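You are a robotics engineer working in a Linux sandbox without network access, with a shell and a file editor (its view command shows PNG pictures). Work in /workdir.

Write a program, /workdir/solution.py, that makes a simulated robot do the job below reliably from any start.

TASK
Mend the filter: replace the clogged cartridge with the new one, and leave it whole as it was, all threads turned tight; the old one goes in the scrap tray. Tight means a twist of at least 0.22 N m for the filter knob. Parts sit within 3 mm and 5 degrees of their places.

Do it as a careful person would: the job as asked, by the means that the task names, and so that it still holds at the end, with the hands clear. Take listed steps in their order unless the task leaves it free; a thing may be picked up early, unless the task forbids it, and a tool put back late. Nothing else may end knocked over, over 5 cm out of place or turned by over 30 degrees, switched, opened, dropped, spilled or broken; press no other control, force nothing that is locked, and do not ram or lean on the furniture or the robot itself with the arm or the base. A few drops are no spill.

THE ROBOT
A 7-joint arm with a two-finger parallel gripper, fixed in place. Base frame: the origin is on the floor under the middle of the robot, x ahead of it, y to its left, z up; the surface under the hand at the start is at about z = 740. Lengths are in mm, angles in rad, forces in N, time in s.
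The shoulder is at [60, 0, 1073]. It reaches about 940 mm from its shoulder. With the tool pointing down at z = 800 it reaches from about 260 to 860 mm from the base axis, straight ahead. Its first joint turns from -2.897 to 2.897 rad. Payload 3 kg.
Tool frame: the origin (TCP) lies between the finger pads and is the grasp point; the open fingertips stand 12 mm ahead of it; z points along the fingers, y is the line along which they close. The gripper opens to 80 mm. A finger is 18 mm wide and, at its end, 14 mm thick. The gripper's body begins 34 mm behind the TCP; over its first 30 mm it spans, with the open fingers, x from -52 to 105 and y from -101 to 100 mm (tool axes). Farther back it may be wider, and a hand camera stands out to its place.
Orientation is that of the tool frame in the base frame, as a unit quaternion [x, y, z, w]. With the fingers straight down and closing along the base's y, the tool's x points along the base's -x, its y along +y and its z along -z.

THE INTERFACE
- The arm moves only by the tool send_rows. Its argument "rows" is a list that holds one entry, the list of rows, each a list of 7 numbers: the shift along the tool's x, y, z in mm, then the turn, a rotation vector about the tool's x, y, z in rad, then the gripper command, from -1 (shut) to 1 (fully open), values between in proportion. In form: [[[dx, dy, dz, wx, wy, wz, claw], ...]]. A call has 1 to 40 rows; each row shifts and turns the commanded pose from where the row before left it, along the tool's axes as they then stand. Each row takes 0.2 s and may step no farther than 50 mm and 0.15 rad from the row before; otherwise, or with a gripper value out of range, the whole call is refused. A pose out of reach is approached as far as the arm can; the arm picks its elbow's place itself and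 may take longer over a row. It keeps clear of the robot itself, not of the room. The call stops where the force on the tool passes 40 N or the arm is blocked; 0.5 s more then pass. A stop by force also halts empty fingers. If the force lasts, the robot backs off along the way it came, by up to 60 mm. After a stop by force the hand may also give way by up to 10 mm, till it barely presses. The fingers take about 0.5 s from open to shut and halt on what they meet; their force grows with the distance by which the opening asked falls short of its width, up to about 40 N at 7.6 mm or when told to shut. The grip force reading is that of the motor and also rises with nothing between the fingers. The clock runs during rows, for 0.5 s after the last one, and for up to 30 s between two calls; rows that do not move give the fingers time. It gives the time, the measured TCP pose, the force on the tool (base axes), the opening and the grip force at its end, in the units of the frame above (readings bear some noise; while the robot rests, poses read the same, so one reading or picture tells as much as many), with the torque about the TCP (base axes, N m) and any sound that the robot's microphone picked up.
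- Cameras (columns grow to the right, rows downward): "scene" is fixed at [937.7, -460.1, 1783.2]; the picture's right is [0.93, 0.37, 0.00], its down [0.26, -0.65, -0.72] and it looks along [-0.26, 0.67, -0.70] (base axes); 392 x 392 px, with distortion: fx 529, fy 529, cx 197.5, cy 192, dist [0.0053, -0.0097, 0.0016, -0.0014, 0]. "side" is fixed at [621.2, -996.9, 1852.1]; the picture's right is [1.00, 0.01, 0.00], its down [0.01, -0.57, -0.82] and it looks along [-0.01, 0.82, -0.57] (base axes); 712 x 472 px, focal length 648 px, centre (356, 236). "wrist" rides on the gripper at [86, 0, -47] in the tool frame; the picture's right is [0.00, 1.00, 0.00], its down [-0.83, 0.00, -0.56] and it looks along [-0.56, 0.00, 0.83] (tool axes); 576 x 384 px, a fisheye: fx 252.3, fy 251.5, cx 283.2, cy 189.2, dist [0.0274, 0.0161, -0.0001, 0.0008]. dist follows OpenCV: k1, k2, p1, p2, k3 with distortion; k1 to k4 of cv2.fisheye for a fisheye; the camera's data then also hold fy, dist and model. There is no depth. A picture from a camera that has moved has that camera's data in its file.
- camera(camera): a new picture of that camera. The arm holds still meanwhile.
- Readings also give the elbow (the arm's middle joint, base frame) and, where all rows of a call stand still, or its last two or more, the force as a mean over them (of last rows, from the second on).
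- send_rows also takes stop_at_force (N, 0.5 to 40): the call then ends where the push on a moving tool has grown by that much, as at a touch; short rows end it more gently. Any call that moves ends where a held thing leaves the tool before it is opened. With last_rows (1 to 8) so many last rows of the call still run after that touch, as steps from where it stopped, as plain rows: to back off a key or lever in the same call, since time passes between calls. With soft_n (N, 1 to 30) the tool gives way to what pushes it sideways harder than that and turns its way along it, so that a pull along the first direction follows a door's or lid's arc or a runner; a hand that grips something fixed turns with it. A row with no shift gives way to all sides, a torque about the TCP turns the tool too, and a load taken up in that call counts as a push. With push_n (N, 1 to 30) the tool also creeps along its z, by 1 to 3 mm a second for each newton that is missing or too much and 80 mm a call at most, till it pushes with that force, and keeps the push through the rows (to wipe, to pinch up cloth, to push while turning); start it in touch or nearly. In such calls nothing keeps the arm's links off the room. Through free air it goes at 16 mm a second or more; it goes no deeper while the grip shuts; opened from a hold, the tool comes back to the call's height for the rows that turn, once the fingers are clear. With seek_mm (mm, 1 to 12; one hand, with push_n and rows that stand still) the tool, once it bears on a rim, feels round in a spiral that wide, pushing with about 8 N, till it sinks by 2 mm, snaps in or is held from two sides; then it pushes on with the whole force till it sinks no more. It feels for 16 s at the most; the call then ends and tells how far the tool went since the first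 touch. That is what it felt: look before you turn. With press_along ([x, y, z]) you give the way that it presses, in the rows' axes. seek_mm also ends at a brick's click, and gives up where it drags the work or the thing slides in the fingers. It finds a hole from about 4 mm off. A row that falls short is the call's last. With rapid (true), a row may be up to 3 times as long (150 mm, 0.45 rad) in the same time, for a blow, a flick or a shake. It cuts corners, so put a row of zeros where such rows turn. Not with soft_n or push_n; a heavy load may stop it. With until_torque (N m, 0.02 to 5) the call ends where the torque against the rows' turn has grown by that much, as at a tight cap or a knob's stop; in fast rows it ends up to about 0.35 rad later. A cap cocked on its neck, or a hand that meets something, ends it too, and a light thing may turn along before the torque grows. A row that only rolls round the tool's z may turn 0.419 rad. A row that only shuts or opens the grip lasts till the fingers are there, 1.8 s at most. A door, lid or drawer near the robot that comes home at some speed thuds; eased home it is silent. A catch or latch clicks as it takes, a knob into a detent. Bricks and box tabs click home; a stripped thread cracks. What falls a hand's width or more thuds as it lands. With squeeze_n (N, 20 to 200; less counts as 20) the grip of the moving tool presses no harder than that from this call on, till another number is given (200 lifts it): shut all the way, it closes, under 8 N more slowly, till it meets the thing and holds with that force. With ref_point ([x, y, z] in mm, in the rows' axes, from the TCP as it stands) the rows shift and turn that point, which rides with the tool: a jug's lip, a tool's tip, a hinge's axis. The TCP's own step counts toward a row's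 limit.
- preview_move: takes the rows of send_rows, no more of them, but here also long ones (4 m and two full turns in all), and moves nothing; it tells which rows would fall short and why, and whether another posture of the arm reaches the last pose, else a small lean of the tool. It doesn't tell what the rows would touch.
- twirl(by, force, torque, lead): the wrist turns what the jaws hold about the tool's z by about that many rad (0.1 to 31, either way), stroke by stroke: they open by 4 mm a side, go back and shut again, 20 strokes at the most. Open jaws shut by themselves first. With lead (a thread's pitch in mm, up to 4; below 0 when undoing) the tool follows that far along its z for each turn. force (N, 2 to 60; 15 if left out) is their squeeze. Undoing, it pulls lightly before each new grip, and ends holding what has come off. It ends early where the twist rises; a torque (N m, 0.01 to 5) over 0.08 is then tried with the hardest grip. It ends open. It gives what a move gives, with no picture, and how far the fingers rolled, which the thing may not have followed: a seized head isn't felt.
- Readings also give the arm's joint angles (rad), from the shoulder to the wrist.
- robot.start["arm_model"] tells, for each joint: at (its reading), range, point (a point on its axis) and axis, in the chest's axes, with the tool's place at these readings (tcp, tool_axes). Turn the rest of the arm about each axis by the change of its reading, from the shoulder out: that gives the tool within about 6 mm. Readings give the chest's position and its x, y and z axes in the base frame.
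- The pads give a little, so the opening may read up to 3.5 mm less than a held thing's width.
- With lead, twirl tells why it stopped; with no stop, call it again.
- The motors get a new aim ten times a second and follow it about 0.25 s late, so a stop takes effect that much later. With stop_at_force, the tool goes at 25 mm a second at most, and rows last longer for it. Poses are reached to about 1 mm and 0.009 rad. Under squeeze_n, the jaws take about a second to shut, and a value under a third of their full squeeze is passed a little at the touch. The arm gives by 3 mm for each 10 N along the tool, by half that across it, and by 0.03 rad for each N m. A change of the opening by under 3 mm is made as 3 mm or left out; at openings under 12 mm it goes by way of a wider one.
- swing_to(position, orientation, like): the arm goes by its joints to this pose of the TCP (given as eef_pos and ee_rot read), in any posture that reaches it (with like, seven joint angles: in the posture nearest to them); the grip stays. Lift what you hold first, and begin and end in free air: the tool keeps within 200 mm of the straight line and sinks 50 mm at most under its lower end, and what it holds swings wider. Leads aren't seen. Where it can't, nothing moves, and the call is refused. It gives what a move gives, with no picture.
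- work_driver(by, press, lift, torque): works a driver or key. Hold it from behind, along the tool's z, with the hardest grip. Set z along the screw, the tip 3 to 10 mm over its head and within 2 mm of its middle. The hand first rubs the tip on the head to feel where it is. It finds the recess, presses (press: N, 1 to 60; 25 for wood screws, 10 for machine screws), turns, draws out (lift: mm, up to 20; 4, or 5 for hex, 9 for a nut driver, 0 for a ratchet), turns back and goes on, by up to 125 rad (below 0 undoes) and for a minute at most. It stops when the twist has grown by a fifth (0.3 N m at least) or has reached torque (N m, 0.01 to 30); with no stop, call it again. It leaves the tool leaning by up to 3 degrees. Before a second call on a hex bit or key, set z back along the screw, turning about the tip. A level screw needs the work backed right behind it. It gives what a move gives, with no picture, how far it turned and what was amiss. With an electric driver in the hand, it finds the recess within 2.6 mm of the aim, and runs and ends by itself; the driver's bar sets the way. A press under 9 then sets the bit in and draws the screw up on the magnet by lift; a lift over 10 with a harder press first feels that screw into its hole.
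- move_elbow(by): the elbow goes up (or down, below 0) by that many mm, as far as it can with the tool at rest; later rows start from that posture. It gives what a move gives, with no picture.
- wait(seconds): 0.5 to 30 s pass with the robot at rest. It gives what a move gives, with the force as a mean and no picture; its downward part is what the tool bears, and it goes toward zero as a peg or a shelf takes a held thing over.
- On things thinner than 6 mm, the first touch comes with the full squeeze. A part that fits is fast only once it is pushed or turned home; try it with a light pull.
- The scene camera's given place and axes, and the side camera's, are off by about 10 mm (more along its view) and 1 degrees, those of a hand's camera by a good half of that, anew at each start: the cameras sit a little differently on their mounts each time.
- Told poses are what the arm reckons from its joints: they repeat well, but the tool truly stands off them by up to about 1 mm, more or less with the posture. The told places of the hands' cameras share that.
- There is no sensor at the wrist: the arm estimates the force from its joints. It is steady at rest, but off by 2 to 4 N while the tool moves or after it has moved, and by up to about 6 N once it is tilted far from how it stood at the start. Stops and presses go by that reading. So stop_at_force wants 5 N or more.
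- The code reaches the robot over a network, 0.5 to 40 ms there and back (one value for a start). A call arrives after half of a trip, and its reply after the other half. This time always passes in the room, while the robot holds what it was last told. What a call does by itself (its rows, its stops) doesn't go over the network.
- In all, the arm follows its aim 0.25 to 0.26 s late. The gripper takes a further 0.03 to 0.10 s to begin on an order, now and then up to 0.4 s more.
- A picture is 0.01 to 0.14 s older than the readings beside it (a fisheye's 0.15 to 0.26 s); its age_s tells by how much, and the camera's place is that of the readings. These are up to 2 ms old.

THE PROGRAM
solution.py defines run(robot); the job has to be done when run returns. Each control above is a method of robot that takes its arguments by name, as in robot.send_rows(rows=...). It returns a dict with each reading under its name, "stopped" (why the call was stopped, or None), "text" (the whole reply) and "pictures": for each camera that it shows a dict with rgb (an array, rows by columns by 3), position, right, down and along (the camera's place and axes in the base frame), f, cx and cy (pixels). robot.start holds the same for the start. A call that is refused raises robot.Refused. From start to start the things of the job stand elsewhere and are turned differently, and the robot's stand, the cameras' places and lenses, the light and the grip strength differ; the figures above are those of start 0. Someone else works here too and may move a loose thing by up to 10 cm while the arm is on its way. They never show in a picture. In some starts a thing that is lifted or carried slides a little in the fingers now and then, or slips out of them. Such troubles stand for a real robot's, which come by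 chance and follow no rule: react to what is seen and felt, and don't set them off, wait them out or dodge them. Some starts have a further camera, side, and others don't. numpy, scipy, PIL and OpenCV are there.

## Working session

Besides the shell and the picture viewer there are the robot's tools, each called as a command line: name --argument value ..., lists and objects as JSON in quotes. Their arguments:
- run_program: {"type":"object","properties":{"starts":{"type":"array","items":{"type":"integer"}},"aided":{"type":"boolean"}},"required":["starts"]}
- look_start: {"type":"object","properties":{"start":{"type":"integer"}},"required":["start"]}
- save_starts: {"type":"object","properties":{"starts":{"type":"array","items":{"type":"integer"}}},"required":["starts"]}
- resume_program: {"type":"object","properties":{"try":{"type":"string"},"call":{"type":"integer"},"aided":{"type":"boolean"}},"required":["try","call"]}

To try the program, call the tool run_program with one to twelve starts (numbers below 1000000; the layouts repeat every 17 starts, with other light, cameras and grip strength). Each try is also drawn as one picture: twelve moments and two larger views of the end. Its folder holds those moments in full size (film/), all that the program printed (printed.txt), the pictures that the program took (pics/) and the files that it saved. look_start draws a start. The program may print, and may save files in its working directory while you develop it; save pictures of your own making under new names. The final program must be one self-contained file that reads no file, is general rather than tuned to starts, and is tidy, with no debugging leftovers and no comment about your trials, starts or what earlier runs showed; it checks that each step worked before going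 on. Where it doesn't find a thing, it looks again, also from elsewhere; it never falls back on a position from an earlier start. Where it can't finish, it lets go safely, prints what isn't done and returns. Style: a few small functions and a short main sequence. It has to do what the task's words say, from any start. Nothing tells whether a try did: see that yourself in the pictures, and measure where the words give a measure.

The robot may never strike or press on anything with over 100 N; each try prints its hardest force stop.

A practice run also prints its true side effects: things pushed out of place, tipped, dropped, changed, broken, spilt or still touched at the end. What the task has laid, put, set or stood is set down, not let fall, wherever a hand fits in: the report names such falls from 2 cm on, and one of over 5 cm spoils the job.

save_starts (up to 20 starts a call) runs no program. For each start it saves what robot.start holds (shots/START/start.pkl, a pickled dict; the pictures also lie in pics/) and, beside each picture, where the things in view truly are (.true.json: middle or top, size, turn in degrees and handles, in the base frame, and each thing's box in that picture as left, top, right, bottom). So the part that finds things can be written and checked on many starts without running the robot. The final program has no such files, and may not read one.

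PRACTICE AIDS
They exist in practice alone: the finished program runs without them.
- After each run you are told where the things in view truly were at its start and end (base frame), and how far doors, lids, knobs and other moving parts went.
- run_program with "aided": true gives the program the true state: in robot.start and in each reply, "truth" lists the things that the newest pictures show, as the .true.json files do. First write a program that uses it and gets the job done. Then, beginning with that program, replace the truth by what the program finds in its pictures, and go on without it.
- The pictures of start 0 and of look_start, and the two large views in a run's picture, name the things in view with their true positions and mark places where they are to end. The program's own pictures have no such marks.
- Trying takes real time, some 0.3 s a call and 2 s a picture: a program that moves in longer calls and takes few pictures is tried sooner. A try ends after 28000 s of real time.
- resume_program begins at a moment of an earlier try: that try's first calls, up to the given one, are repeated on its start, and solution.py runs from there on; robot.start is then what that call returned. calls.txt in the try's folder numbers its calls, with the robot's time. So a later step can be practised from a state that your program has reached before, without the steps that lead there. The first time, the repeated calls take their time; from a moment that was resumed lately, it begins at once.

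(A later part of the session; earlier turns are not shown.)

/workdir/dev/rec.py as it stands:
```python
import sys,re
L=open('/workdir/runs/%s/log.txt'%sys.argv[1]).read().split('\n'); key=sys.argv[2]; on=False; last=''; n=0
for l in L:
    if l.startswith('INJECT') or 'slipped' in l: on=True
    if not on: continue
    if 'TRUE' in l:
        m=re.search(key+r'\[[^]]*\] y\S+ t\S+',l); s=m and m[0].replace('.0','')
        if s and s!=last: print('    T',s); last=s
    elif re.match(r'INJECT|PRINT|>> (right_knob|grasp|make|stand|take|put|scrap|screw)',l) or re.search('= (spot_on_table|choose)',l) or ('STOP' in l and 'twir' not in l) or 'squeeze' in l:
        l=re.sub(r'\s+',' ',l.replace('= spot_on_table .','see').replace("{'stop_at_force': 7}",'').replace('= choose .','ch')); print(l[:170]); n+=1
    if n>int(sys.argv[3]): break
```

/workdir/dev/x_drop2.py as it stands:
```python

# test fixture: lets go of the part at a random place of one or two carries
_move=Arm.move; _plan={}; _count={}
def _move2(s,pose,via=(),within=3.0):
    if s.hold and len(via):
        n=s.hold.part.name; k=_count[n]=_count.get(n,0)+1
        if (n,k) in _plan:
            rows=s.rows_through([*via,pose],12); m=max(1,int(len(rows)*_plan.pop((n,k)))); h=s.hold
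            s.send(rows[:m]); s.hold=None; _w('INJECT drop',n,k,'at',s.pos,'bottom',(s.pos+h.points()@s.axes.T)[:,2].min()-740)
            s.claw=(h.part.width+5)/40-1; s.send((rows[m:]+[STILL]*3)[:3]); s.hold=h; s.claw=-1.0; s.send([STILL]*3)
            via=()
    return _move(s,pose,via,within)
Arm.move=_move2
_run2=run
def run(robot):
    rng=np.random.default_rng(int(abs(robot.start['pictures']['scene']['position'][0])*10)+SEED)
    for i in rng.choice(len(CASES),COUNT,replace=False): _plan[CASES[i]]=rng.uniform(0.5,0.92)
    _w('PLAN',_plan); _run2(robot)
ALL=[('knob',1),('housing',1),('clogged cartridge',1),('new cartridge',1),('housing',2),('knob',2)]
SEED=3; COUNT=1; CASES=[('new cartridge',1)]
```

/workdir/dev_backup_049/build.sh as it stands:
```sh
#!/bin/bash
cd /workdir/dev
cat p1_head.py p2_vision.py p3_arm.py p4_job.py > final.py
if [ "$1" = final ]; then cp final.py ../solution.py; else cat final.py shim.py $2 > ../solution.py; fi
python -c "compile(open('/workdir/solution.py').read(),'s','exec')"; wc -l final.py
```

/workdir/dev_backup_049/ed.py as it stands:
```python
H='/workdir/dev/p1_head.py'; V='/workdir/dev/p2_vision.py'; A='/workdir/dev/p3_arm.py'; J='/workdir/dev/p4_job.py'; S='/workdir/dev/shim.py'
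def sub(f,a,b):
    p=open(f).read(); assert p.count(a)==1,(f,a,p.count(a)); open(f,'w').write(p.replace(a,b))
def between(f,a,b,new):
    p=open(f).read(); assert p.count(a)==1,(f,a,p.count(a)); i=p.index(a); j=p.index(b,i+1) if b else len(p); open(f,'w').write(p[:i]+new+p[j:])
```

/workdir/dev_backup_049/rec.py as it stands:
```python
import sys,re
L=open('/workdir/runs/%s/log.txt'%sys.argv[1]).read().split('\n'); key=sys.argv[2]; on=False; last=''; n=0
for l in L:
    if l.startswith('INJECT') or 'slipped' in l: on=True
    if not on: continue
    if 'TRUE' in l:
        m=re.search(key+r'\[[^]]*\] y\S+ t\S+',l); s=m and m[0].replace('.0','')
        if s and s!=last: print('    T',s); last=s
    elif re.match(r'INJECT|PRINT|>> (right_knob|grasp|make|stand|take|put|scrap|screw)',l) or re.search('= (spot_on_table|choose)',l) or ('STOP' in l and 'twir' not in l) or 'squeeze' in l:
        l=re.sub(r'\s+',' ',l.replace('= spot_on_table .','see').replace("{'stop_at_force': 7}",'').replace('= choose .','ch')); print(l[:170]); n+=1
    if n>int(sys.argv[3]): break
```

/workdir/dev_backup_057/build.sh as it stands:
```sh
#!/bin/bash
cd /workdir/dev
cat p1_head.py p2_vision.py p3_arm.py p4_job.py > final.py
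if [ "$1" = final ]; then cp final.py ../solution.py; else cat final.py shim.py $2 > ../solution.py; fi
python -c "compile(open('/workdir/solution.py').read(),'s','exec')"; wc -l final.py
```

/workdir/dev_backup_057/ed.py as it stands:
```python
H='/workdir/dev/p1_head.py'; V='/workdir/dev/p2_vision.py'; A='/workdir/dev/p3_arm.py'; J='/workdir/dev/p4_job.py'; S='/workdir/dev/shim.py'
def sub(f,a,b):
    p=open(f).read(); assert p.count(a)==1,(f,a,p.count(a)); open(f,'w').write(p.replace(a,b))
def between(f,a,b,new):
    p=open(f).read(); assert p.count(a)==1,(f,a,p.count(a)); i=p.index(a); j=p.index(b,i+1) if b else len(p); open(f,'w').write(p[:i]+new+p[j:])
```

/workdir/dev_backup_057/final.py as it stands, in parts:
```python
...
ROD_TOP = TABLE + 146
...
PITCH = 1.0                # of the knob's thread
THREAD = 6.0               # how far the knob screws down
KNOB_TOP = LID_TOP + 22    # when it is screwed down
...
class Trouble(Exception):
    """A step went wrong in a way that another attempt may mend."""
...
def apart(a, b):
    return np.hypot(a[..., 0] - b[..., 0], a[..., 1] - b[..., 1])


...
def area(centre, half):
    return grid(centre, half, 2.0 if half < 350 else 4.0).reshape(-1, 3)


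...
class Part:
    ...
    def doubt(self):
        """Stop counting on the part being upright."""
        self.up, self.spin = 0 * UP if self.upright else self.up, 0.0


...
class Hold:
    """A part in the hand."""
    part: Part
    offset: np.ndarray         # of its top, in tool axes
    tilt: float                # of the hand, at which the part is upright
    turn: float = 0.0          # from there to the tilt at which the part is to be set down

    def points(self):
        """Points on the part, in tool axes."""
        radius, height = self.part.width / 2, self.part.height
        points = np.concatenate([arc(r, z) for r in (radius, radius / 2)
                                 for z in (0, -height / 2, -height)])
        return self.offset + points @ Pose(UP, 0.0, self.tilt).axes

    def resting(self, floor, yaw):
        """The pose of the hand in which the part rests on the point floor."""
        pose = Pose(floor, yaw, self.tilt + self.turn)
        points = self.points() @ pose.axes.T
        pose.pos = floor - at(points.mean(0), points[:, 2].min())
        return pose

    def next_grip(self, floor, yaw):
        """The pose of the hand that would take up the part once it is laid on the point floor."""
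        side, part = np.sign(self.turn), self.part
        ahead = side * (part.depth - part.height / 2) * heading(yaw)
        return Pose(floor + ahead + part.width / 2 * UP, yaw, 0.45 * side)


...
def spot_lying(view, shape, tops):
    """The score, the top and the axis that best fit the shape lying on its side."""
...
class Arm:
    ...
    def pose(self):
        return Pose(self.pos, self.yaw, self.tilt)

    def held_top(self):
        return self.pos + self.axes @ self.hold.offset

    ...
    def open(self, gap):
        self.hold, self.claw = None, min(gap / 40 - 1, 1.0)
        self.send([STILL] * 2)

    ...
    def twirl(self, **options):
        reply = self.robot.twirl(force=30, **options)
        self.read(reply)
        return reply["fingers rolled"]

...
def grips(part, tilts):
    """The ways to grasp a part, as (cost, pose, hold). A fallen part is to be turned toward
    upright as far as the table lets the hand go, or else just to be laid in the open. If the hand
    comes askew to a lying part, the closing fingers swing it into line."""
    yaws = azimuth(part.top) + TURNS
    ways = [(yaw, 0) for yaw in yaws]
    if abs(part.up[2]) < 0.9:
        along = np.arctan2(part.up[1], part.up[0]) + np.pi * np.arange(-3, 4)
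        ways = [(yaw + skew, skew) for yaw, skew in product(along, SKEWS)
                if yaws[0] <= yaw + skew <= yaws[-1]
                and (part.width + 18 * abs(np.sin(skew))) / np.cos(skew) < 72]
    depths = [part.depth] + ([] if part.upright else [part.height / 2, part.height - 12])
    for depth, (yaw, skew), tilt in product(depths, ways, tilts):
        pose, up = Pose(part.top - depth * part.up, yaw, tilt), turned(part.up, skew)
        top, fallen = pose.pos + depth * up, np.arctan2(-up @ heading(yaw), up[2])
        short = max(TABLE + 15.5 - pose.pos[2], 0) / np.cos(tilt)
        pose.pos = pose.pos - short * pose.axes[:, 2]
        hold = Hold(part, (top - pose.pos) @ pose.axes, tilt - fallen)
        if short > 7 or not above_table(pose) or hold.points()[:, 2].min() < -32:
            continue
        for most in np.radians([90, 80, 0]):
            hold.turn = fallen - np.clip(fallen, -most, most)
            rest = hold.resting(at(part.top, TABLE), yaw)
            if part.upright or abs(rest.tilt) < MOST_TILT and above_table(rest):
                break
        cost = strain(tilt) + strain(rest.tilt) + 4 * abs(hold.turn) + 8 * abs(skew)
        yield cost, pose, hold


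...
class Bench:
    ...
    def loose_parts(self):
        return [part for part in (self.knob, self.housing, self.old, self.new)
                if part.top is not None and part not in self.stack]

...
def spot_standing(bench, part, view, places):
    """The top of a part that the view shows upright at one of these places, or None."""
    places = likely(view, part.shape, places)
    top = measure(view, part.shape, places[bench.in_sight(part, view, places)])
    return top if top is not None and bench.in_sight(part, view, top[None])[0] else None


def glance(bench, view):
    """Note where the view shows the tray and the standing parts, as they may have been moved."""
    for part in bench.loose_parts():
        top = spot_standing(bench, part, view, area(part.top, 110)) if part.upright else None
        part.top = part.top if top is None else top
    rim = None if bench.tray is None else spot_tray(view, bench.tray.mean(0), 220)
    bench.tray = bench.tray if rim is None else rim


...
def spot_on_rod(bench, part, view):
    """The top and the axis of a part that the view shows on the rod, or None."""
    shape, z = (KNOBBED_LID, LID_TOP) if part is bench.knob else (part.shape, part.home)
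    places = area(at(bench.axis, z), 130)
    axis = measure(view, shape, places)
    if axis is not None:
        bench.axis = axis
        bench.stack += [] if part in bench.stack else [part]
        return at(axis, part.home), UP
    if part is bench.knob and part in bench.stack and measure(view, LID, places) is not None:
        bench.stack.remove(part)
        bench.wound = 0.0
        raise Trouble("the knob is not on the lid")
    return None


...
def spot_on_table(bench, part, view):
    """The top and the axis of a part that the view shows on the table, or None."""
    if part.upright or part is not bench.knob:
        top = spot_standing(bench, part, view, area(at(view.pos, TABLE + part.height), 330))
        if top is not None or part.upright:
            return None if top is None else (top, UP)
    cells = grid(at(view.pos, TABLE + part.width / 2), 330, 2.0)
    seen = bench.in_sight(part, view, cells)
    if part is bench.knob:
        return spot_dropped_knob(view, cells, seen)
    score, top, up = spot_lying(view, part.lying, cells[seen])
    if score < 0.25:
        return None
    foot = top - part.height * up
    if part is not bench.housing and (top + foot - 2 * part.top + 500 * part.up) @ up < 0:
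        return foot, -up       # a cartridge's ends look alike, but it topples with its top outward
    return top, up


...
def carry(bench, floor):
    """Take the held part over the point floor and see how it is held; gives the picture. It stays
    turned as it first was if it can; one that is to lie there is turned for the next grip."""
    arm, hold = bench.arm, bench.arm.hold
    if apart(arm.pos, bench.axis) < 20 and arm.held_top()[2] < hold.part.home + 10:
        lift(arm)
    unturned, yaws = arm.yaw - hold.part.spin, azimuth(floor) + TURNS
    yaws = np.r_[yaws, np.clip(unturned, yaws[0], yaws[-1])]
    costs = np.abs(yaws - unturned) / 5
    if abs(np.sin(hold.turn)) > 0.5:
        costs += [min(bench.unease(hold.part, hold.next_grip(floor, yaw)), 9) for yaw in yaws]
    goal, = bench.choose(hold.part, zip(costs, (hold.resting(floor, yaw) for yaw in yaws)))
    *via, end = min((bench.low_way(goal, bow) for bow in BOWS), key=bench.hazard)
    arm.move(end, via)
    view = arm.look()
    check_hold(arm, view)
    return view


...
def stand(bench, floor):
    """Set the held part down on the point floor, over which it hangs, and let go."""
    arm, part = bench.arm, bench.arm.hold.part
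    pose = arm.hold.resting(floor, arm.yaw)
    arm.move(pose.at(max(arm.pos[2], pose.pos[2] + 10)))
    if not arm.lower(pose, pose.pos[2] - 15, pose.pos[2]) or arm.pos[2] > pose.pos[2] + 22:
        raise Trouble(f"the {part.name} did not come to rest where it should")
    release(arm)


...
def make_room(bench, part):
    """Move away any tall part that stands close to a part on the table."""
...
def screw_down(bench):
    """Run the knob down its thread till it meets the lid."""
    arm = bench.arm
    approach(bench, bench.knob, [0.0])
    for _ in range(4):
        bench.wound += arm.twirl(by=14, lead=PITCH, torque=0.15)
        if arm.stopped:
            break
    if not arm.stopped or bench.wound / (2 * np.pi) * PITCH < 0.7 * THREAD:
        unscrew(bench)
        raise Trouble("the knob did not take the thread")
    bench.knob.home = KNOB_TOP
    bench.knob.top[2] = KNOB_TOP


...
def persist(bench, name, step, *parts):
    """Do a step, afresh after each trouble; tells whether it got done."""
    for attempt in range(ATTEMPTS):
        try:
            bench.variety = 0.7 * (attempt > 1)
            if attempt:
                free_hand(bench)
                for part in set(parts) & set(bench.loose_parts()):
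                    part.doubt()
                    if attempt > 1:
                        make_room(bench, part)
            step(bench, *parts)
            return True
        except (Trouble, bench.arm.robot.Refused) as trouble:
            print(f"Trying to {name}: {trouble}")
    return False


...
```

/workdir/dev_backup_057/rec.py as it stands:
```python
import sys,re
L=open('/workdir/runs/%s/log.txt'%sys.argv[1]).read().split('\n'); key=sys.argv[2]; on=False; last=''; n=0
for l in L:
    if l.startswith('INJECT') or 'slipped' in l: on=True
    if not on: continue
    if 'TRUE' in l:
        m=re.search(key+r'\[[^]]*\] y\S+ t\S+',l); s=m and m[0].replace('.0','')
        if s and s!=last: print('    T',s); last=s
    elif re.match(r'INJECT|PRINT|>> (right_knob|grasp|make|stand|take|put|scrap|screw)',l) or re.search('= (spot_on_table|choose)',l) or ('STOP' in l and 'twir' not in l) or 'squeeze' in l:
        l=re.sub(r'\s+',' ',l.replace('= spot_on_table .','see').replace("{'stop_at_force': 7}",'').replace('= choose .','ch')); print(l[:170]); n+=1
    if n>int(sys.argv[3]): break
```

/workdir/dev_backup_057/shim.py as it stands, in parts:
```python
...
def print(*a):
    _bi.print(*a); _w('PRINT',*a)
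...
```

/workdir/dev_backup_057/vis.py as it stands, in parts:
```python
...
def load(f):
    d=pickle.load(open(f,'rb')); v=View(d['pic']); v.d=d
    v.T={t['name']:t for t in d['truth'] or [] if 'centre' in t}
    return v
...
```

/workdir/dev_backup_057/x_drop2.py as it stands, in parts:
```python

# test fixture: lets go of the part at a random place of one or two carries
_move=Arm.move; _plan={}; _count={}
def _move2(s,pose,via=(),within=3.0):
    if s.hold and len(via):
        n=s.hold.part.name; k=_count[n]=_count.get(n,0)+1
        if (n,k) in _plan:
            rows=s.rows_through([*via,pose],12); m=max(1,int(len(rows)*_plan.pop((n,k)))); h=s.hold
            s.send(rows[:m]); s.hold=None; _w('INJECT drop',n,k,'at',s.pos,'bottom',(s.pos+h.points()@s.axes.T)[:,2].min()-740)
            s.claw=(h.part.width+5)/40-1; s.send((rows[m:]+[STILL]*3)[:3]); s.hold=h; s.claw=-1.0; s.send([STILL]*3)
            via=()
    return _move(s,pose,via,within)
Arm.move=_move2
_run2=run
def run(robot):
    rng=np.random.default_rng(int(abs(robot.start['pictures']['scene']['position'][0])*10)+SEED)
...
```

```bash
cd /workdir/dev && python rec.py 057_start110019 N 50 | cut -c1-200; sed -n 225,255p /workdir/runs/057_start110021/log.txt | cut -c1-260
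```

```text
INJECT drop new cartridge 1 at [540.4 330.4 891.2] bottom 58.86977465797406
PRINT Trying to fit the new cartridge: the new cartridge slipped out of the fingers
>> put_on . new cartridge
    T N[612, 234, 761] y-168 t90
 see new cartridge . -> ([621.12 186.82 762. ],[ 0.21 -0.98 0. ]) 
 see new cartridge . -> ([621.96 186.33 762. ],[ 0.21 -0.98 -0. ]) 
 ch new cartridge . -> (Pose([620.7 192.2 762. ] yaw-az -97 tilt -50),Hold(new cartridge [-3.9 0. -4.6] tilt 40 turn 0)) 
 #124 send 12r [-27.1 0. 22.9] c1.00 t423.5 [620.5, 191.3, 786.8] F [-2.1, -0.2, -0.6] Tz 0.12 gap 79.8 STOP stopped in row 6: touch 
 #125 send 9r [-18.4 0.3 16.6] c1.00 t424.6 [620.7, 191.5, 786.3] F [-2.1, -0.5, -3.2] Tz 0.13 gap 79.8 STOP stopped in row 3: touch 
PRINT Trying to fit the new cartridge: the fingers met something beside the new cartridge
>> make_room . new cartridge
>> put_on . new cartridge
 see new cartridge . -> ([620.55 186.25 762. ],[ 0.2 -0.98 0. ]) 
 see new cartridge . -> ([621.86 186.17 762. ],[ 0.2 -0.98 -0. ]) 
 ch new cartridge . -> (Pose([620.6 192. 762. ] yaw-az -97 tilt -45),Hold(new cartridge [-4.2 0. -4.2] tilt 45 turn 0)) 
 #143 send 12r [-25.2 0.3 24.4] c1.00 t465.5 [621.8, 191.6, 784.0] F [-2.7, -1.4, 0.9] Tz 0.0 gap 79.8 STOP stopped in row 7: touch 
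 #144 send 8r [-15.1 -1.1 16. ] c1.00 t466.6 [620.9, 191.3, 783.2] F [-3.3, 0.2, -0.8] Tz 0.03 gap 79.8 STOP stopped in row 3: touch 
PRINT Trying to fit the new cartridge: the fingers met something beside the new cartridge
>> make_room . new cartridge
>> put_on . new cartridge
 see new cartridge . -> ([621.4 185.95 762. ],[ 0.21 -0.98 -0. ]) 
 see new cartridge . -> ([621.62 186.27 762. ],[ 0.2 -0.98 -0. ]) 
 ch new cartridge . -> (Pose([620.4 192.1 762. ] yaw-az -97 tilt -45),Hold(new cartridge [-4.2 -0. -4.2] tilt 45 turn 0)) 
 #160 send 12r [-24.9 0.1 25. ] c1.00 t505.0 [621.9, 191.7, 782.7] F [-3.0, -2.2, 0.9] Tz -0.15 gap 79.8 STOP stopped in row 8: touch 
 #161 send 7r [-14.1 -1.5 15.1] c1.00 t506.0 [621.9, 191.6, 782.4] F [-2.7, -2.7, 1.9] Tz -0.05 gap 79.8 STOP stopped in row 3: touch 
PRINT Trying to fit the new cartridge: the fingers met something beside the new cartridge
>> make_room . new cartridge
>> put_on . new cartridge
 see new cartridge . -> ([621.53 185.96 762. ],[ 0.21 -0.98 -0. ]) 
 see new cartridge . -> ([622.21 186.25 762. ],[ 0.21 -0.98 -0. ]) 
 ch new cartridge . -> (Pose([621. 192.1 762. ] yaw-az 83 tilt 30),Hold(new cartridge [ 5.2 -0. -3. ] tilt -60 turn 0)) 
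 #179 send 12r [17.1 0.5 30.4] c1.00 t546.8 [622.4, 191.8, 773.9] F [-2.1, -0.2, 0.3] Tz 0.04 gap 79.8 STOP stopped in row 10: touch 
 #180 send 4r [ 5.4 1.4 10.6] c1.00 t547.9 [621.8, 191.6, 774.1] F [-1.5, -0.8, 0.1] Tz 0.0 gap 79.8 STOP stopped in row 3: touch 
>> grasp . new cartridge Hold(new cartridge [ 5.2 -0. -3. ] tilt -60 turn 0)
 #181 send 2r [0. 0. 0.] c-1.00 {'squeeze_n': 30} t550.1 [620.6, 191.7, 774.5] F [-2.3, -0.1, 0.9] Tz -0.02 gap 42.5 
 ch new cartridge . -> (Pose([594.4 131.3 832. ] yaw-az 50 tilt -60)) 
    T N[588, 119, 812] y118 t1
>> stand . [594.38 131.33 740. ]
 #186 send 13r [-25.8 0.5 26.2] c-1.00 t561.3 [600.4, 141.9, 838.6] F [-0.7, 0.2, 3.4] Tz 0.07 gap 42.5 STOP stopped in row 8: touch 
 #187 send 7r [-13.8 0.8 14.5] c-1.00 t562.4 [600.6, 142.1, 838.6] F [0.6, -1.0, 3.0] Tz -0.09 gap 42.5 STOP stopped in row 3: touch 
    T N[605, 148, 789] y118 t0
 see new cartridge . -> ([605.23 148.62 838. ],[0. 0. 1.]) 
 see new cartridge . -> ([605.17 148.7 838. ],[0. 0. 1.]) 
 ch new cartridge . -> (Pose([605.2 148.7 832. ] yaw-az 0 tilt 0),Hold(new cartridge [-0. -0. -6.] tilt 0 turn 0)) 
 see new cartridge . -> ([605.52 148.61 838. ],[0. 0. 1.]) 
>> grasp . new cartridge
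 #209 send 2r [0. 0. 0.] c-1.00 {'squeeze_n': 30} t602.8 [605.3, 149.3, 832.6] F [-1.0, 0.0, 1.4] Tz -0.07 gap 42.2 
>> put_on_rod .
 ch new cartridge . -> (Pose([526.4 407.4 856.6] yaw-az -30 tilt -0)) 
    T N[527, 407, 949] y114 t0
 #216 send 8r [ 0.1 0. 23.8] c-1.00 t627.8 [527.2, 408.1, 856.8] F [0.1, -0.4, 1.6] Tz 0.07 gap 42.2 STOP stopped in row 8: touch 
    T N[527, 407, 813] y114 t0
>> put_on . housing
 see housing . -> ([386.35 306.97 848. ],[0. 0. 1.]) 
 ch housing . -> (Pose([386.4 307. 840. ] yaw-az 0 tilt 0),Hold(housing [-0. -0. -8.] tilt 0 turn 0)) 
 see housing . -> ([386.56 307.29 848. ],[0. 0. 1.]) 
  #126 send 5r [  0.2   0.2 -45. ] c0.65  t429.3 [672.2, 429.7, 806.0] F [-0.2, -0.1, -0.5] Tz 0.11 gap 66.0  
>> look_down_on . new cartridge
  #127 send 10r [  -0.1   -0.2 -202. ] c0.65  t431.8 [672.0, 429.5, 1008.4] F [0.3, 2.1, -0.8] Tz 0.1 gap 66.0  
  #128 send 17r [ 7.  46.   0.4] c0.65  t435.8 [669.2, 480.3, 1008.8] F [-0.1, 0.4, 1.1] Tz 0.24 gap 66.0  
  #129 send 16r [ 0.7  0.2 78.8] c0.65 {'stop_at_force': 7} t439.5 [668.9, 479.8, 930.6] F [-0.3, 0.9, 0.9] Tz 0.14 gap 66.0  
  #130 send 4r [0.2 0.3 0.6] c0.65  t440.8 [668.7, 480.5, 929.6] F [0.1, 0.0, 0.0] Tz 0.08 gap 66.0  
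  #131 camera wrist
     TRUE N[641.0, 455.0, 761.0] y-134.0 t90 H[389.0, 438.0, 794.0] y-5.0 t0 K[537.0, 531.0, 751.0] y-13.0 t0 O[93.0, 562.0, 793.0] y0.0 t0
   = spot_lying . LYING_NEW [..] -> (0.7774733382212453,[603.76 488.21 762.  ],[-0.73  0.68  0.  ]) 
   = spot_on_table . new cartridge . -> ([675.27 421.2  762.  ],[ 0.73 -0.68 -0.  ]) 
   = choose . new cartridge . -> (Pose([670.9 425.3 762. ] yaw-az 102 tilt 30),Hold(new cartridge [ 5.2  0.  -3. ] tilt -60 turn 0)) 
  #132 send 2r [0. 0. 0.] c1.00  t442.8 [668.7, 480.6, 929.7] F [0.2, 0.0, 0.1] Tz 0.08 gap 79.9  
  #133 send 6r [ -0.4   0.2 -78.3] c1.00  t444.5 [668.5, 480.4, 1007.8] F [1.1, 0.3, 0.4] Tz 0.07 gap 79.9  
  #134 send 21r [46.7 -5.7 -9.9] c1.00  t449.2 [671.4, 425.4, 1008.3] F [1.0, 1.6, 2.1] Tz 0.24 gap 79.9  
  #135 move {'by': 300} t450.5 [671.3, 425.3, 1008.2] F [1.4, 1.4, 1.0] Tz 0.3 gap 79.9  out of reach, approached as far as the arm can: row 1
  #136 send 38r [ 92.8  -0.4 161.4] c1.00 {'stop_at_force': 7} t458.6 [671.8, 425.5, 824.5] F [-0.5, 1.6, 3.0] Tz 0.15 gap 79.9  
  #137 send 4r [0.8 0.8 2.4] c1.00  t459.9 [670.2, 425.6, 822.4] F [-1.1, 1.7, 1.1] Tz 0.18 gap 79.9  
  #138 send 4r [13.3 -0.1 21.6] c1.00  t461.3 [671.4, 425.1, 796.4] F [0.0, 1.2, 2.1] Tz 0.21 gap 79.9  
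  #139 move {'by': 300} t462.2 [671.6, 424.8, 796.5] F [0.0, 1.3, 2.7] Tz 0.22 gap 79.9  out of reach, approached as far as the arm can: row 1
  #140 send 12r [16.5  0.2 30.3] c1.00 {'stop_at_force': 7} t465.2 [670.9, 425.4, 762.3] F [-0.8, 2.4, 3.5] Tz 0.17 gap 79.9  
>> grasp . new cartridge Hold(new cartridge [ 5.2  0.  -3. ] tilt -60 turn 0)
  #141 send 2r [0. 0. 0.] c-1.00 {'squeeze_n': 30} t467.8 [671.1, 425.3, 762.4] F [-0.9, 2.4, 3.5] Tz 0.17 gap 43.5  
>> park .
   = free_spot . new cartridge -> [596.34 413.99 740.  ] 
   = choose . new cartridge . -> (Pose([596.3 414.  832. ] yaw-az 90 tilt -60)) 
   = way bow 0: 52 60 67 75 81 87 93 98 103 107 111 113 115 117 117 117 117 117 117
  #142 send 24r [-60.7  62.9 -94.2] c-1.00  t472.3 [605.8, 415.4, 857.5] F [0.5, 0.8, 0.2] Tz 0.02 gap 16.7 STOP stopped in row 19: the held thing left the tool 
PRINT Trying to fit the new cartridge: the new cartridge slipped out of the fingers
>> free_hand .
  #143 send 2r [0. 0. 0.] c-0.03  t473.4 [605.8, 415.3, 857.7] F [1.3, 0.5, -0.5] Tz -0.02 gap 38.8  
  #144 send 9r [ 111.4   -0.6 -100.9] c-0.03  t475.8 [606.0, 415.2, 1007.8] F [0.1, 0.1, -0.3] Tz 0.02 gap 38.8  
```

```bash
cd /workdir/dev && ls /workdir/runs/057_start110019/pics | sed -n 18,32p; python - <<'E'
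import glob,cv2,numpy as np,pickle
fs=sorted(glob.glob('/workdir/runs/057_start110019/c1[0-2]*.pkl'))
print(fs)
ims=[pickle.load(open(f,'rb'))['pic']['rgb'][...,::-1] for f in fs[-4:]]
while len(ims)<4: ims.append(0*ims[0])
cv2.imwrite('v.png',np.vstack([np.hstack(ims[:2]),np.hstack(ims[2:])]))
E
```

```text
017_wrist.png
019_wrist.json
019_wrist.png
022_wrist.json
022_wrist.png
024_wrist.json
024_wrist.png
027_wrist.json
027_wrist.png
029_wrist.json
029_wrist.png
034_wrist.json
034_wrist.png
039_wrist.json
039_wrist.png
['/workdir/runs/057_start110019/c109.pkl', '/workdir/runs/057_start110019/c113.pkl', '/workdir/runs/057_start110019/c128.pkl']
```

View /workdir/dev/v.png

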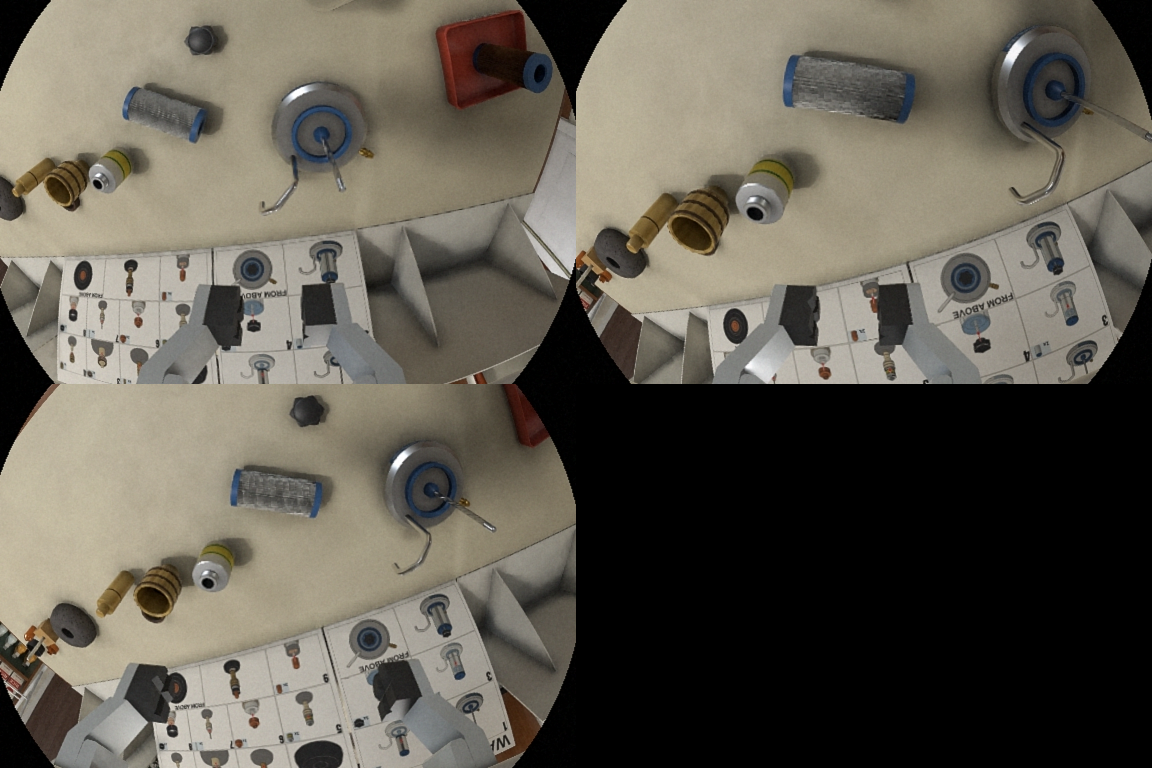

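```bash
cd /workdir/dev && python - <<'E'
from ed import *
# A: both ends of a lying part are off the filter's base; lay a part back if it finds no floor
sub(J,'''    score, top, up = spot_lying(view, part.lying, cells[seen])
    if score < 0.25:
        return None
    foot = top - part.height * up
''','''    score, top, up = spot_lying(view, part.lying, cells[seen])
    foot = bench.axis if score < 0.25 else top - part.height * up
    if apart(foot, bench.axis) < 50:
        return None            # the filter's ring looks much like a cap
''')
sub(J,'''    foot = bench.axis if score < 0.25 else top - part.height * up
    if apart(foot, bench.axis) < 50:
        return None            # the filter's ring looks much like a cap
''','''    if score < 0.25:
        return None
    foot = top - part.height * up
    if apart(foot, bench.axis) < 50:
        return None            # that end is the filter's ring, which looks much like a cap
''')
sub(H,'''    turn: float = 0.0          # from there to the tilt at which the part is to be set down
''','''    turn: float = 0.0          # from there to the tilt at which the part is to be set down
    fallen: float = 0.0        # from there to the tilt at which the part was taken up
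''')
sub(A,'''        hold = Hold(part, (top - pose.pos) @ pose.axes, tilt - fallen)
''','''        hold = Hold(part, (top - pose.pos) @ pose.axes, tilt - fallen, fallen=fallen)
''')
sub(J,'''    """Set the held part down on the point floor, over which it hangs, and let go."""
''','''    """Set the held part down on the point floor, over which it hangs, and let go. If that fails,
    it is next to be set down the way it lay."""
''')
sub(J,'''        raise Trouble(f"the {part.name} did not come to rest where it should")
''','''        arm.hold.turn = arm.hold.fallen
        raise Trouble(f"the {part.name} did not come to rest where it should")
''')
# B
sub(J,'''        top = spot_standing(bench, part, view, area(part.top, 110)) if part.upright else None
        part.top = part.top if top is None else top
''','''        if part.upright or not part.up.any():
            top = spot_standing(bench, part, view, area(part.top, 110))
            part.top = part.top if top is None else top
''')
sub(J,'''                for part in set(parts) & set(bench.loose_parts()):
                    part.doubt()
                    if attempt > 1:
                        make_room(bench, part)
''','''                for part in {*parts, bench.knob} & set(bench.loose_parts()):
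                    part.doubt()       # the knob looks much the same if it was knocked over
                    if attempt > 1 and part in parts:
                        make_room(bench, part)
''')
sub(J,'''        bench.stack.remove(part)
        bench.wound = 0.0
        raise Trouble("the knob is not on the lid")
''','''        bench.stack.remove(part)
        part.home, bench.wound = KNOB_TOP + THREAD, 0.0
        raise Trouble("the knob is not on the lid")
''')
sub(J,'''    if apart(arm.pos, bench.axis) < 20 and arm.held_top()[2] < hold.part.home + 10:
''','''    if apart(arm.pos, bench.axis) < 20 and arm.held_top()[2] - hold.part.height < ROD_TOP + 10:
''')
sub(J,'''        bench.wound += arm.twirl(by=14, lead=PITCH, torque=0.15)
        if arm.stopped:
''','''        rolled = arm.twirl(by=14, lead=PITCH, torque=0.15)
        if arm.gap < bench.knob.width - 6:
            raise Trouble("the fingers missed the knob")
        bench.wound += rolled
        if arm.stopped:
''')
E
grep -h "twir" /workdir/runs/05[0-7]*/log.txt | grep "lead': 1" | sed -E 's/.* gap ([0-9.]+).*/\1/' | sort -n | uniq -c | awk '{printf "%s:%s ",$2,$1}'; echo; grep -n "twir" /workdir/runs/057_start102008/log.txt | cut -c1-330; ./build.sh dev x_drop2.py
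```

```text
12.1:2 12.2:1 35.7:1 54.5:1 54.7:5 54.8:11 54.9:8 55.0:1 55.1:8 55.2:11 55.6:3 55.8:10 55.9:7 56.0:2 56.1:1 56.2:5 56.4:1 56.5:2 56.6:3 56.8:4 56.9:2 57.0:2 57.1:6 57.2:3 57.3:4 57.4:1 58.0:1 58.2:1 
61:  #36 twir {'force': 30, 'by': -25, 'lead': -1.0} t129.3 [809.1, 193.9, 891.2] F [-0.8, 1.1, 1.6] Tz 0.08 gap 56.9  fingers rolled: -16.057 | strokes: 6
62:  #37 twir {'force': 30, 'by': -25, 'lead': -1.0} t204.8 [809.6, 194.3, 893.3] F [-1.3, 0.9, 0.3] Tz -0.06 gap 56.3  fingers rolled: -15.708 | strokes: 6
63:  #38 twir {'force': 30, 'by': -25, 'lead': -1.0} t236.3 [809.5, 193.2, 899.1] F [-1.0, 0.5, -0.8] Tz -0.08 gap 35.8 STOP it has come off its thread and is still held fingers rolled: -6.283 | strokes: 3
421:  #233 twir {'force': 30, 'by': 14, 'lead': 1.0, 'torque': 0.15} t709.4 [809.5, 194.4, 894.3] F [-2.2, 0.6, -0.1] Tz 0.18 gap 12.1  heard: thud | fingers rolled: 13.998 | strokes: 6
422:  #234 twir {'force': 30, 'by': 14, 'lead': 1.0, 'torque': 0.15} t775.2 [809.9, 193.8, 895.0] F [-1.6, 1.9, 0.5] Tz 0.07 gap 12.2  fingers rolled: 13.998 | strokes: 6
423:  #235 twir {'force': 30, 'by': 14, 'lead': 1.0, 'torque': 0.15} t821.9 [809.7, 193.9, 895.5] F [-1.3, 2.5, 1.1] Tz 0.0 gap 12.1 STOP the twist at the wrist rose to the torque asked for fingers rolled: 4.538 | strokes: 8
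1447 final.py
```

run_program --starts '[102006,102008,110019,120001,120002,120003,120004,120005]' --aided true

```text
start 102006: the program ran to its end; ended at 894 s after 275 calls; force stops 0; side effects: none; picture: runs/058_start102006/film.png
truly, at the start (base frame, mm): cartridge middle [741.0, 55.0, 789.0], turned 23.0 degrees; clear filter housing middle [774.0, 230.0, 818.0], turned -45.0 degrees; filter knob middle [774.0, 230.0, 883.0], turned -45.0 degrees; clogged cartridge middle [774.0, 230.0, 813.0], turned -45.0 degrees; scrap tray top [596.0, 343.0, 744.0], turned -16.0 degrees
truly, at the end (base frame, mm): cartridge middle [774.0, 229.0, 813.0], turned 87.0 degrees; clear filter housing middle [774.0, 230.0, 818.0], turned -47.0 degrees; filter knob middle [774.0, 229.0, 883.0], turned -81.0 degrees; clogged cartridge middle [593.0, 348.0, 793.0], turned -45.0 degrees; scrap tray top [596.0, 343.0, 744.0], turned -16.0 degrees; scrap tray middle [596.0, 343.0, 752.0], turned -16.0 degrees; filter base middle [781.0, 224.0, 813.0], turned -47.0 degrees; syrup caddy leaflet middle [793.0, 616.0, 873.0], turned 135.0 degrees
Trying to fit the new cartridge: the new cartridge slipped out of the fingers
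The filter has its new cartridge and is closed tight; the old one is in the tray.

start 102008: the program ran to its end; ended at 1025 s after 328 calls; force stops 0; side effects: none; picture: runs/058_start102008/film.png
truly, at the start (base frame, mm): cartridge middle [914.0, 79.0, 789.0], turned -120.0 degrees; clear filter housing middle [810.0, 194.0, 818.0], turned -45.0 degrees; filter knob middle [810.0, 194.0, 883.0], turned -45.0 degrees; clogged cartridge middle [810.0, 194.0, 813.0], turned -45.0 degrees; scrap tray top [653.0, 317.0, 744.0], turned -34.0 degrees
truly, at the end (base frame, mm): cartridge middle [810.0, 194.0, 813.0], turned -106.0 degrees; clear filter housing middle [810.0, 194.0, 818.0], turned -47.0 degrees; filter knob middle [810.0, 194.0, 883.0], turned -73.0 degrees; clogged cartridge middle [658.0, 320.0, 793.0], turned -45.0 degrees; scrap tray top [653.0, 317.0, 744.0], turned -34.0 degrees; scrap tray middle [653.0, 317.0, 752.0], turned -34.0 degrees; filter base middle [818.0, 189.0, 813.0], turned -46.0 degrees; syrup caddy leaflet middle [828.0, 581.0, 873.0], turned 135.0 degrees; filter leaflet middle [1067.0, 338.0, 873.0], turned -45.0 degrees
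Trying to fit the new cartridge: the new cartridge slipped out of the fingers
Trying to fit the new cartridge: the new cartridge is not to be seen
The filter has its new cartridge and is closed tight; the old one is in the tray.

start 110019: the program ran to its end; ended at 896 s after 266 calls; force stops 0; side effects: none; picture: runs/058_start110019/film.png
truly, at the start (base frame, mm): cartridge middle [654.0, 269.0, 789.0], turned -110.0 degrees; clear filter housing middle [527.0, 407.0, 818.0], turned -45.0 degrees; filter knob middle [527.0, 407.0, 883.0], turned -45.0 degrees; clogged cartridge middle [527.0, 407.0, 813.0], turned -45.0 degrees; scrap tray top [299.0, 520.0, 744.0], turned -31.0 degrees
truly, at the end (base frame, mm): cartridge middle [527.0, 406.0, 813.0], turned -119.0 degrees; clear filter housing middle [527.0, 405.0, 818.0], turned -49.0 degrees; filter knob middle [527.0, 406.0, 883.0], turned 38.0 degrees; clogged cartridge middle [297.0, 526.0, 793.0], turned -45.0 degrees; scrap tray top [299.0, 520.0, 744.0], turned -31.0 degrees; scrap tray middle [299.0, 520.0, 752.0], turned -31.0 degrees; filter base middle [534.0, 400.0, 813.0], turned -47.0 degrees; syrup caddy leaflet middle [545.0, 793.0, 873.0], turned 135.0 degrees
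Trying to fit the new cartridge: the new cartridge slipped out of the fingers
The filter has its new cartridge and is closed tight; the old one is in the tray.

start 120001: the program ran to its end; ended at 872 s after 264 calls; force stops 0; side effects: none; picture: runs/058_start120001/film.png
truly, at the start (base frame, mm): cartridge middle [870.0, 131.0, 789.0], turned 92.0 degrees; clear filter housing middle [774.0, 230.0, 818.0], turned -45.0 degrees; filter knob middle [774.0, 230.0, 883.0], turned -45.0 degrees; clogged cartridge middle [774.0, 230.0, 813.0], turned -45.0 degrees; scrap tray top [556.0, 360.0, 744.0], turned -51.0 degrees; scrap tray middle [556.0, 360.0, 752.0], turned -51.0 degrees
truly, at the end (base frame, mm): cartridge middle [772.0, 234.0, 813.0], turned -128.0 degrees; clear filter housing middle [772.0, 234.0, 818.0], turned -56.0 degrees; filter knob middle [772.0, 233.0, 883.0], turned -177.0 degrees; clogged cartridge middle [557.0, 367.0, 793.0], turned -45.0 degrees; scrap tray top [556.0, 360.0, 744.0], turned -51.0 degrees; scrap tray middle [556.0, 360.0, 752.0], turned -51.0 degrees; filter base middle [778.0, 227.0, 813.0], turned -57.0 degrees; syrup caddy leaflet middle [793.0, 616.0, 873.0], turned 135.0 degrees
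Trying to fit the new cartridge: the new cartridge slipped out of the fingers
The filter has its new cartridge and is closed tight; the old one is in the tray.

start 120002: the program ran to its end; ended at 860 s after 263 calls; force stops 0; side effects: none; picture: runs/058_start120002/film.png
truly, at the start (base frame, mm): cartridge middle [807.0, 124.0, 789.0], turned 22.0 degrees; clear filter housing middle [739.0, 265.0, 818.0], turned -45.0 degrees; filter knob middle [739.0, 265.0, 883.0], turned -45.0 degrees; clogged cartridge middle [739.0, 265.0, 813.0], turned -45.0 degrees; scrap tray top [496.0, 425.0, 744.0], turned -19.0 degrees
truly, at the end (base frame, mm): cartridge middle [739.0, 266.0, 813.0], turned -94.0 degrees; clear filter housing middle [739.0, 266.0, 818.0], turned -44.0 degrees; filter knob middle [739.0, 266.0, 883.0], turned 158.0 degrees; clogged cartridge middle [492.0, 431.0, 793.0], turned -50.0 degrees; scrap tray top [496.0, 425.0, 744.0], turned -19.0 degrees; scrap tray middle [496.0, 425.0, 752.0], turned -19.0 degrees; syrup caddy leaflet middle [758.0, 651.0, 873.0], turned 135.0 degrees; filter base middle [746.0, 260.0, 813.0], turned -46.0 degrees
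Trying to fit the new cartridge: the new cartridge slipped out of the fingers
Trying to fit the new cartridge: the new cartridge slipped out of the fingers
The filter has its new cartridge and is closed tight; the old one is in the tray.

start 120003: the program ran to its end; ended at 924 s after 286 calls; force stops 0; side effects: none; picture: runs/058_start120003/film.png
truly, at the start (base frame, mm): cartridge middle [816.0, 221.0, 789.0], turned -83.0 degrees; clear filter housing middle [704.0, 301.0, 818.0], turned -45.0 degrees; filter knob middle [704.0, 301.0, 883.0], turned -45.0 degrees; clogged cartridge middle [704.0, 301.0, 813.0], turned -45.0 degrees; scrap tray top [509.0, 391.0, 744.0], turned -55.0 degrees
truly, at the end (base frame, mm): cartridge middle [704.0, 300.0, 813.0], turned 63.0 degrees; clear filter housing middle [704.0, 299.0, 818.0], turned -53.0 degrees; filter knob middle [704.0, 300.0, 883.0], turned -85.0 degrees; clogged cartridge middle [512.0, 395.0, 793.0], turned -47.0 degrees; scrap tray top [509.0, 391.0, 744.0], turned -55.0 degrees; scrap tray middle [509.0, 391.0, 752.0], turned -55.0 degrees; filter base middle [711.0, 294.0, 813.0], turned -48.0 degrees; syrup caddy leaflet middle [722.0, 687.0, 873.0], turned 135.0 degrees
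Trying to fit the new cartridge: the new cartridge slipped out of the fingers
The filter has its new cartridge and is closed tight; the old one is in the tray.

start 120004: the program ran to its end; ended at 371 s after 230 calls; force stops 0; side effects: none; picture: runs/058_start120004/film.png
truly, at the start (base frame, mm): cartridge middle [588.0, 543.0, 789.0], turned 37.0 degrees; clear filter housing middle [385.0, 548.0, 818.0], turned -45.0 degrees; filter knob middle [385.0, 548.0, 883.0], turned -45.0 degrees; clogged cartridge middle [385.0, 548.0, 813.0], turned -45.0 degrees; scrap tray top [144.0, 606.0, 744.0], turned -21.0 degrees; filter base middle [393.0, 543.0, 813.0], turned -45.0 degrees; scrap tray middle [144.0, 606.0, 752.0], turned -21.0 degrees; torch canister middle [587.0, 332.0, 775.0], turned -45.0 degrees
truly, at the end (base frame, mm): cartridge middle [588.0, 543.0, 789.0], turned 37.0 degrees; clear filter housing middle [385.0, 548.0, 818.0], turned -45.0 degrees; filter knob middle [385.0, 548.0, 883.0], turned -45.0 degrees; clogged cartridge middle [385.0, 548.0, 813.0], turned -45.0 degrees; scrap tray top [144.0, 606.0, 744.0], turned -21.0 degrees; filter base middle [393.0, 543.0, 813.0], turned -45.0 degrees; filter leaflet middle [643.0, 692.0, 873.0], turned -45.0 degrees; scrap tray middle [144.0, 606.0, 752.0], turned -21.0 degrees; torch canister middle [587.0, 332.0, 775.0], turned -45.0 degrees; syrup caddy leaflet middle [404.0, 934.0, 873.0], turned 135.0 degrees
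Trying to find the parts: the filter's lid is not where it was seen
Trying to find the parts: the filter's lid is not where it was seen
Trying to find the parts: the filter's lid is not where it was seen
Trying to find the parts: the filter's lid is not where it was seen
Trying to find the parts: the filter's lid is not where it was seen
Trying to find the parts: the filter's lid is not where it was seen
Trying to find the parts: the filter's lid is not where it was seen
Trying to find the parts: the filter's lid is not where it was seen
Trying to find the parts: the filter's lid is not where it was seen
Trying to find the parts: the filter's lid is not where it was seen
Not done: find the parts, take the knob off, take the housing off, scrap the clogged cartridge, fit the new cartridge, put the housing on, screw the knob on, see that the clogged cartridge is still in the tray

start 120005: the program ran to its end; ended at 477 s after 162 calls; force stops 0; side effects: none; picture: runs/058_start120005/film.png
truly, at the start (base frame, mm): cartridge middle [648.0, -582.0, 789.0], turned 177.0 degrees; clear filter housing middle [610.0, -435.0, 818.0], turned -90.0 degrees; filter knob middle [610.0, -435.0, 883.0], turned -90.0 degrees; clogged cartridge middle [610.0, -435.0, 813.0], turned -90.0 degrees; scrap tray top [508.0, -151.0, 744.0], turned -74.0 degrees; scrap tray middle [508.0, -151.0, 752.0], turned -74.0 degrees
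truly, at the end (base frame, mm): cartridge middle [705.0, -583.0, 761.0], turned 175.0 degrees; clear filter housing middle [508.0, -578.0, 794.0], turned -95.0 degrees; filter knob middle [458.0, -355.0, 751.0], turned -83.0 degrees; clogged cartridge middle [513.0, -149.0, 793.0], turned -90.0 degrees; scrap tray top [508.0, -151.0, 744.0], turned -74.0 degrees; filter base middle [612.0, -444.0, 813.0], turned -90.0 degrees; filter leaflet middle [894.0, -515.0, 873.0], turned -90.0 degrees; torch canister middle [600.0, -730.0, 775.0], turned -90.0 degrees; torch basket middle [595.0, -820.0, 775.0], turned -90.0 degrees; bamboo stem middle [570.0, -900.0, 785.0], turned -90.0 degrees
Trying to fit the new cartridge: the new cartridge slipped out of the fingers
Trying to fit the new cartridge: there is no room for the hand with the new cartridge
Trying to fit the new cartridge: there is no room for the hand with the new cartridge
Trying to fit the new cartridge: there is no room for the hand with the new cartridge
Trying to fit the new cartridge: there is no room for the hand with the new cartridge
Trying to fit the new cartridge: there is no room for the hand with the new cartridge
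Trying to fit the new cartridge: there is no room for the hand with the new cartridge
Trying to fit the new cartridge: there is no room for the hand with the new cartridge
Trying to fit the new cartridge: there is no room for the hand with the new cartridge
Trying to fit the new cartridge: there is no room for the hand with the new cartridge
Not done: fit the new cartridge, put the housing on, screw the knob on, see that the clogged cartridge is still in the tray
```

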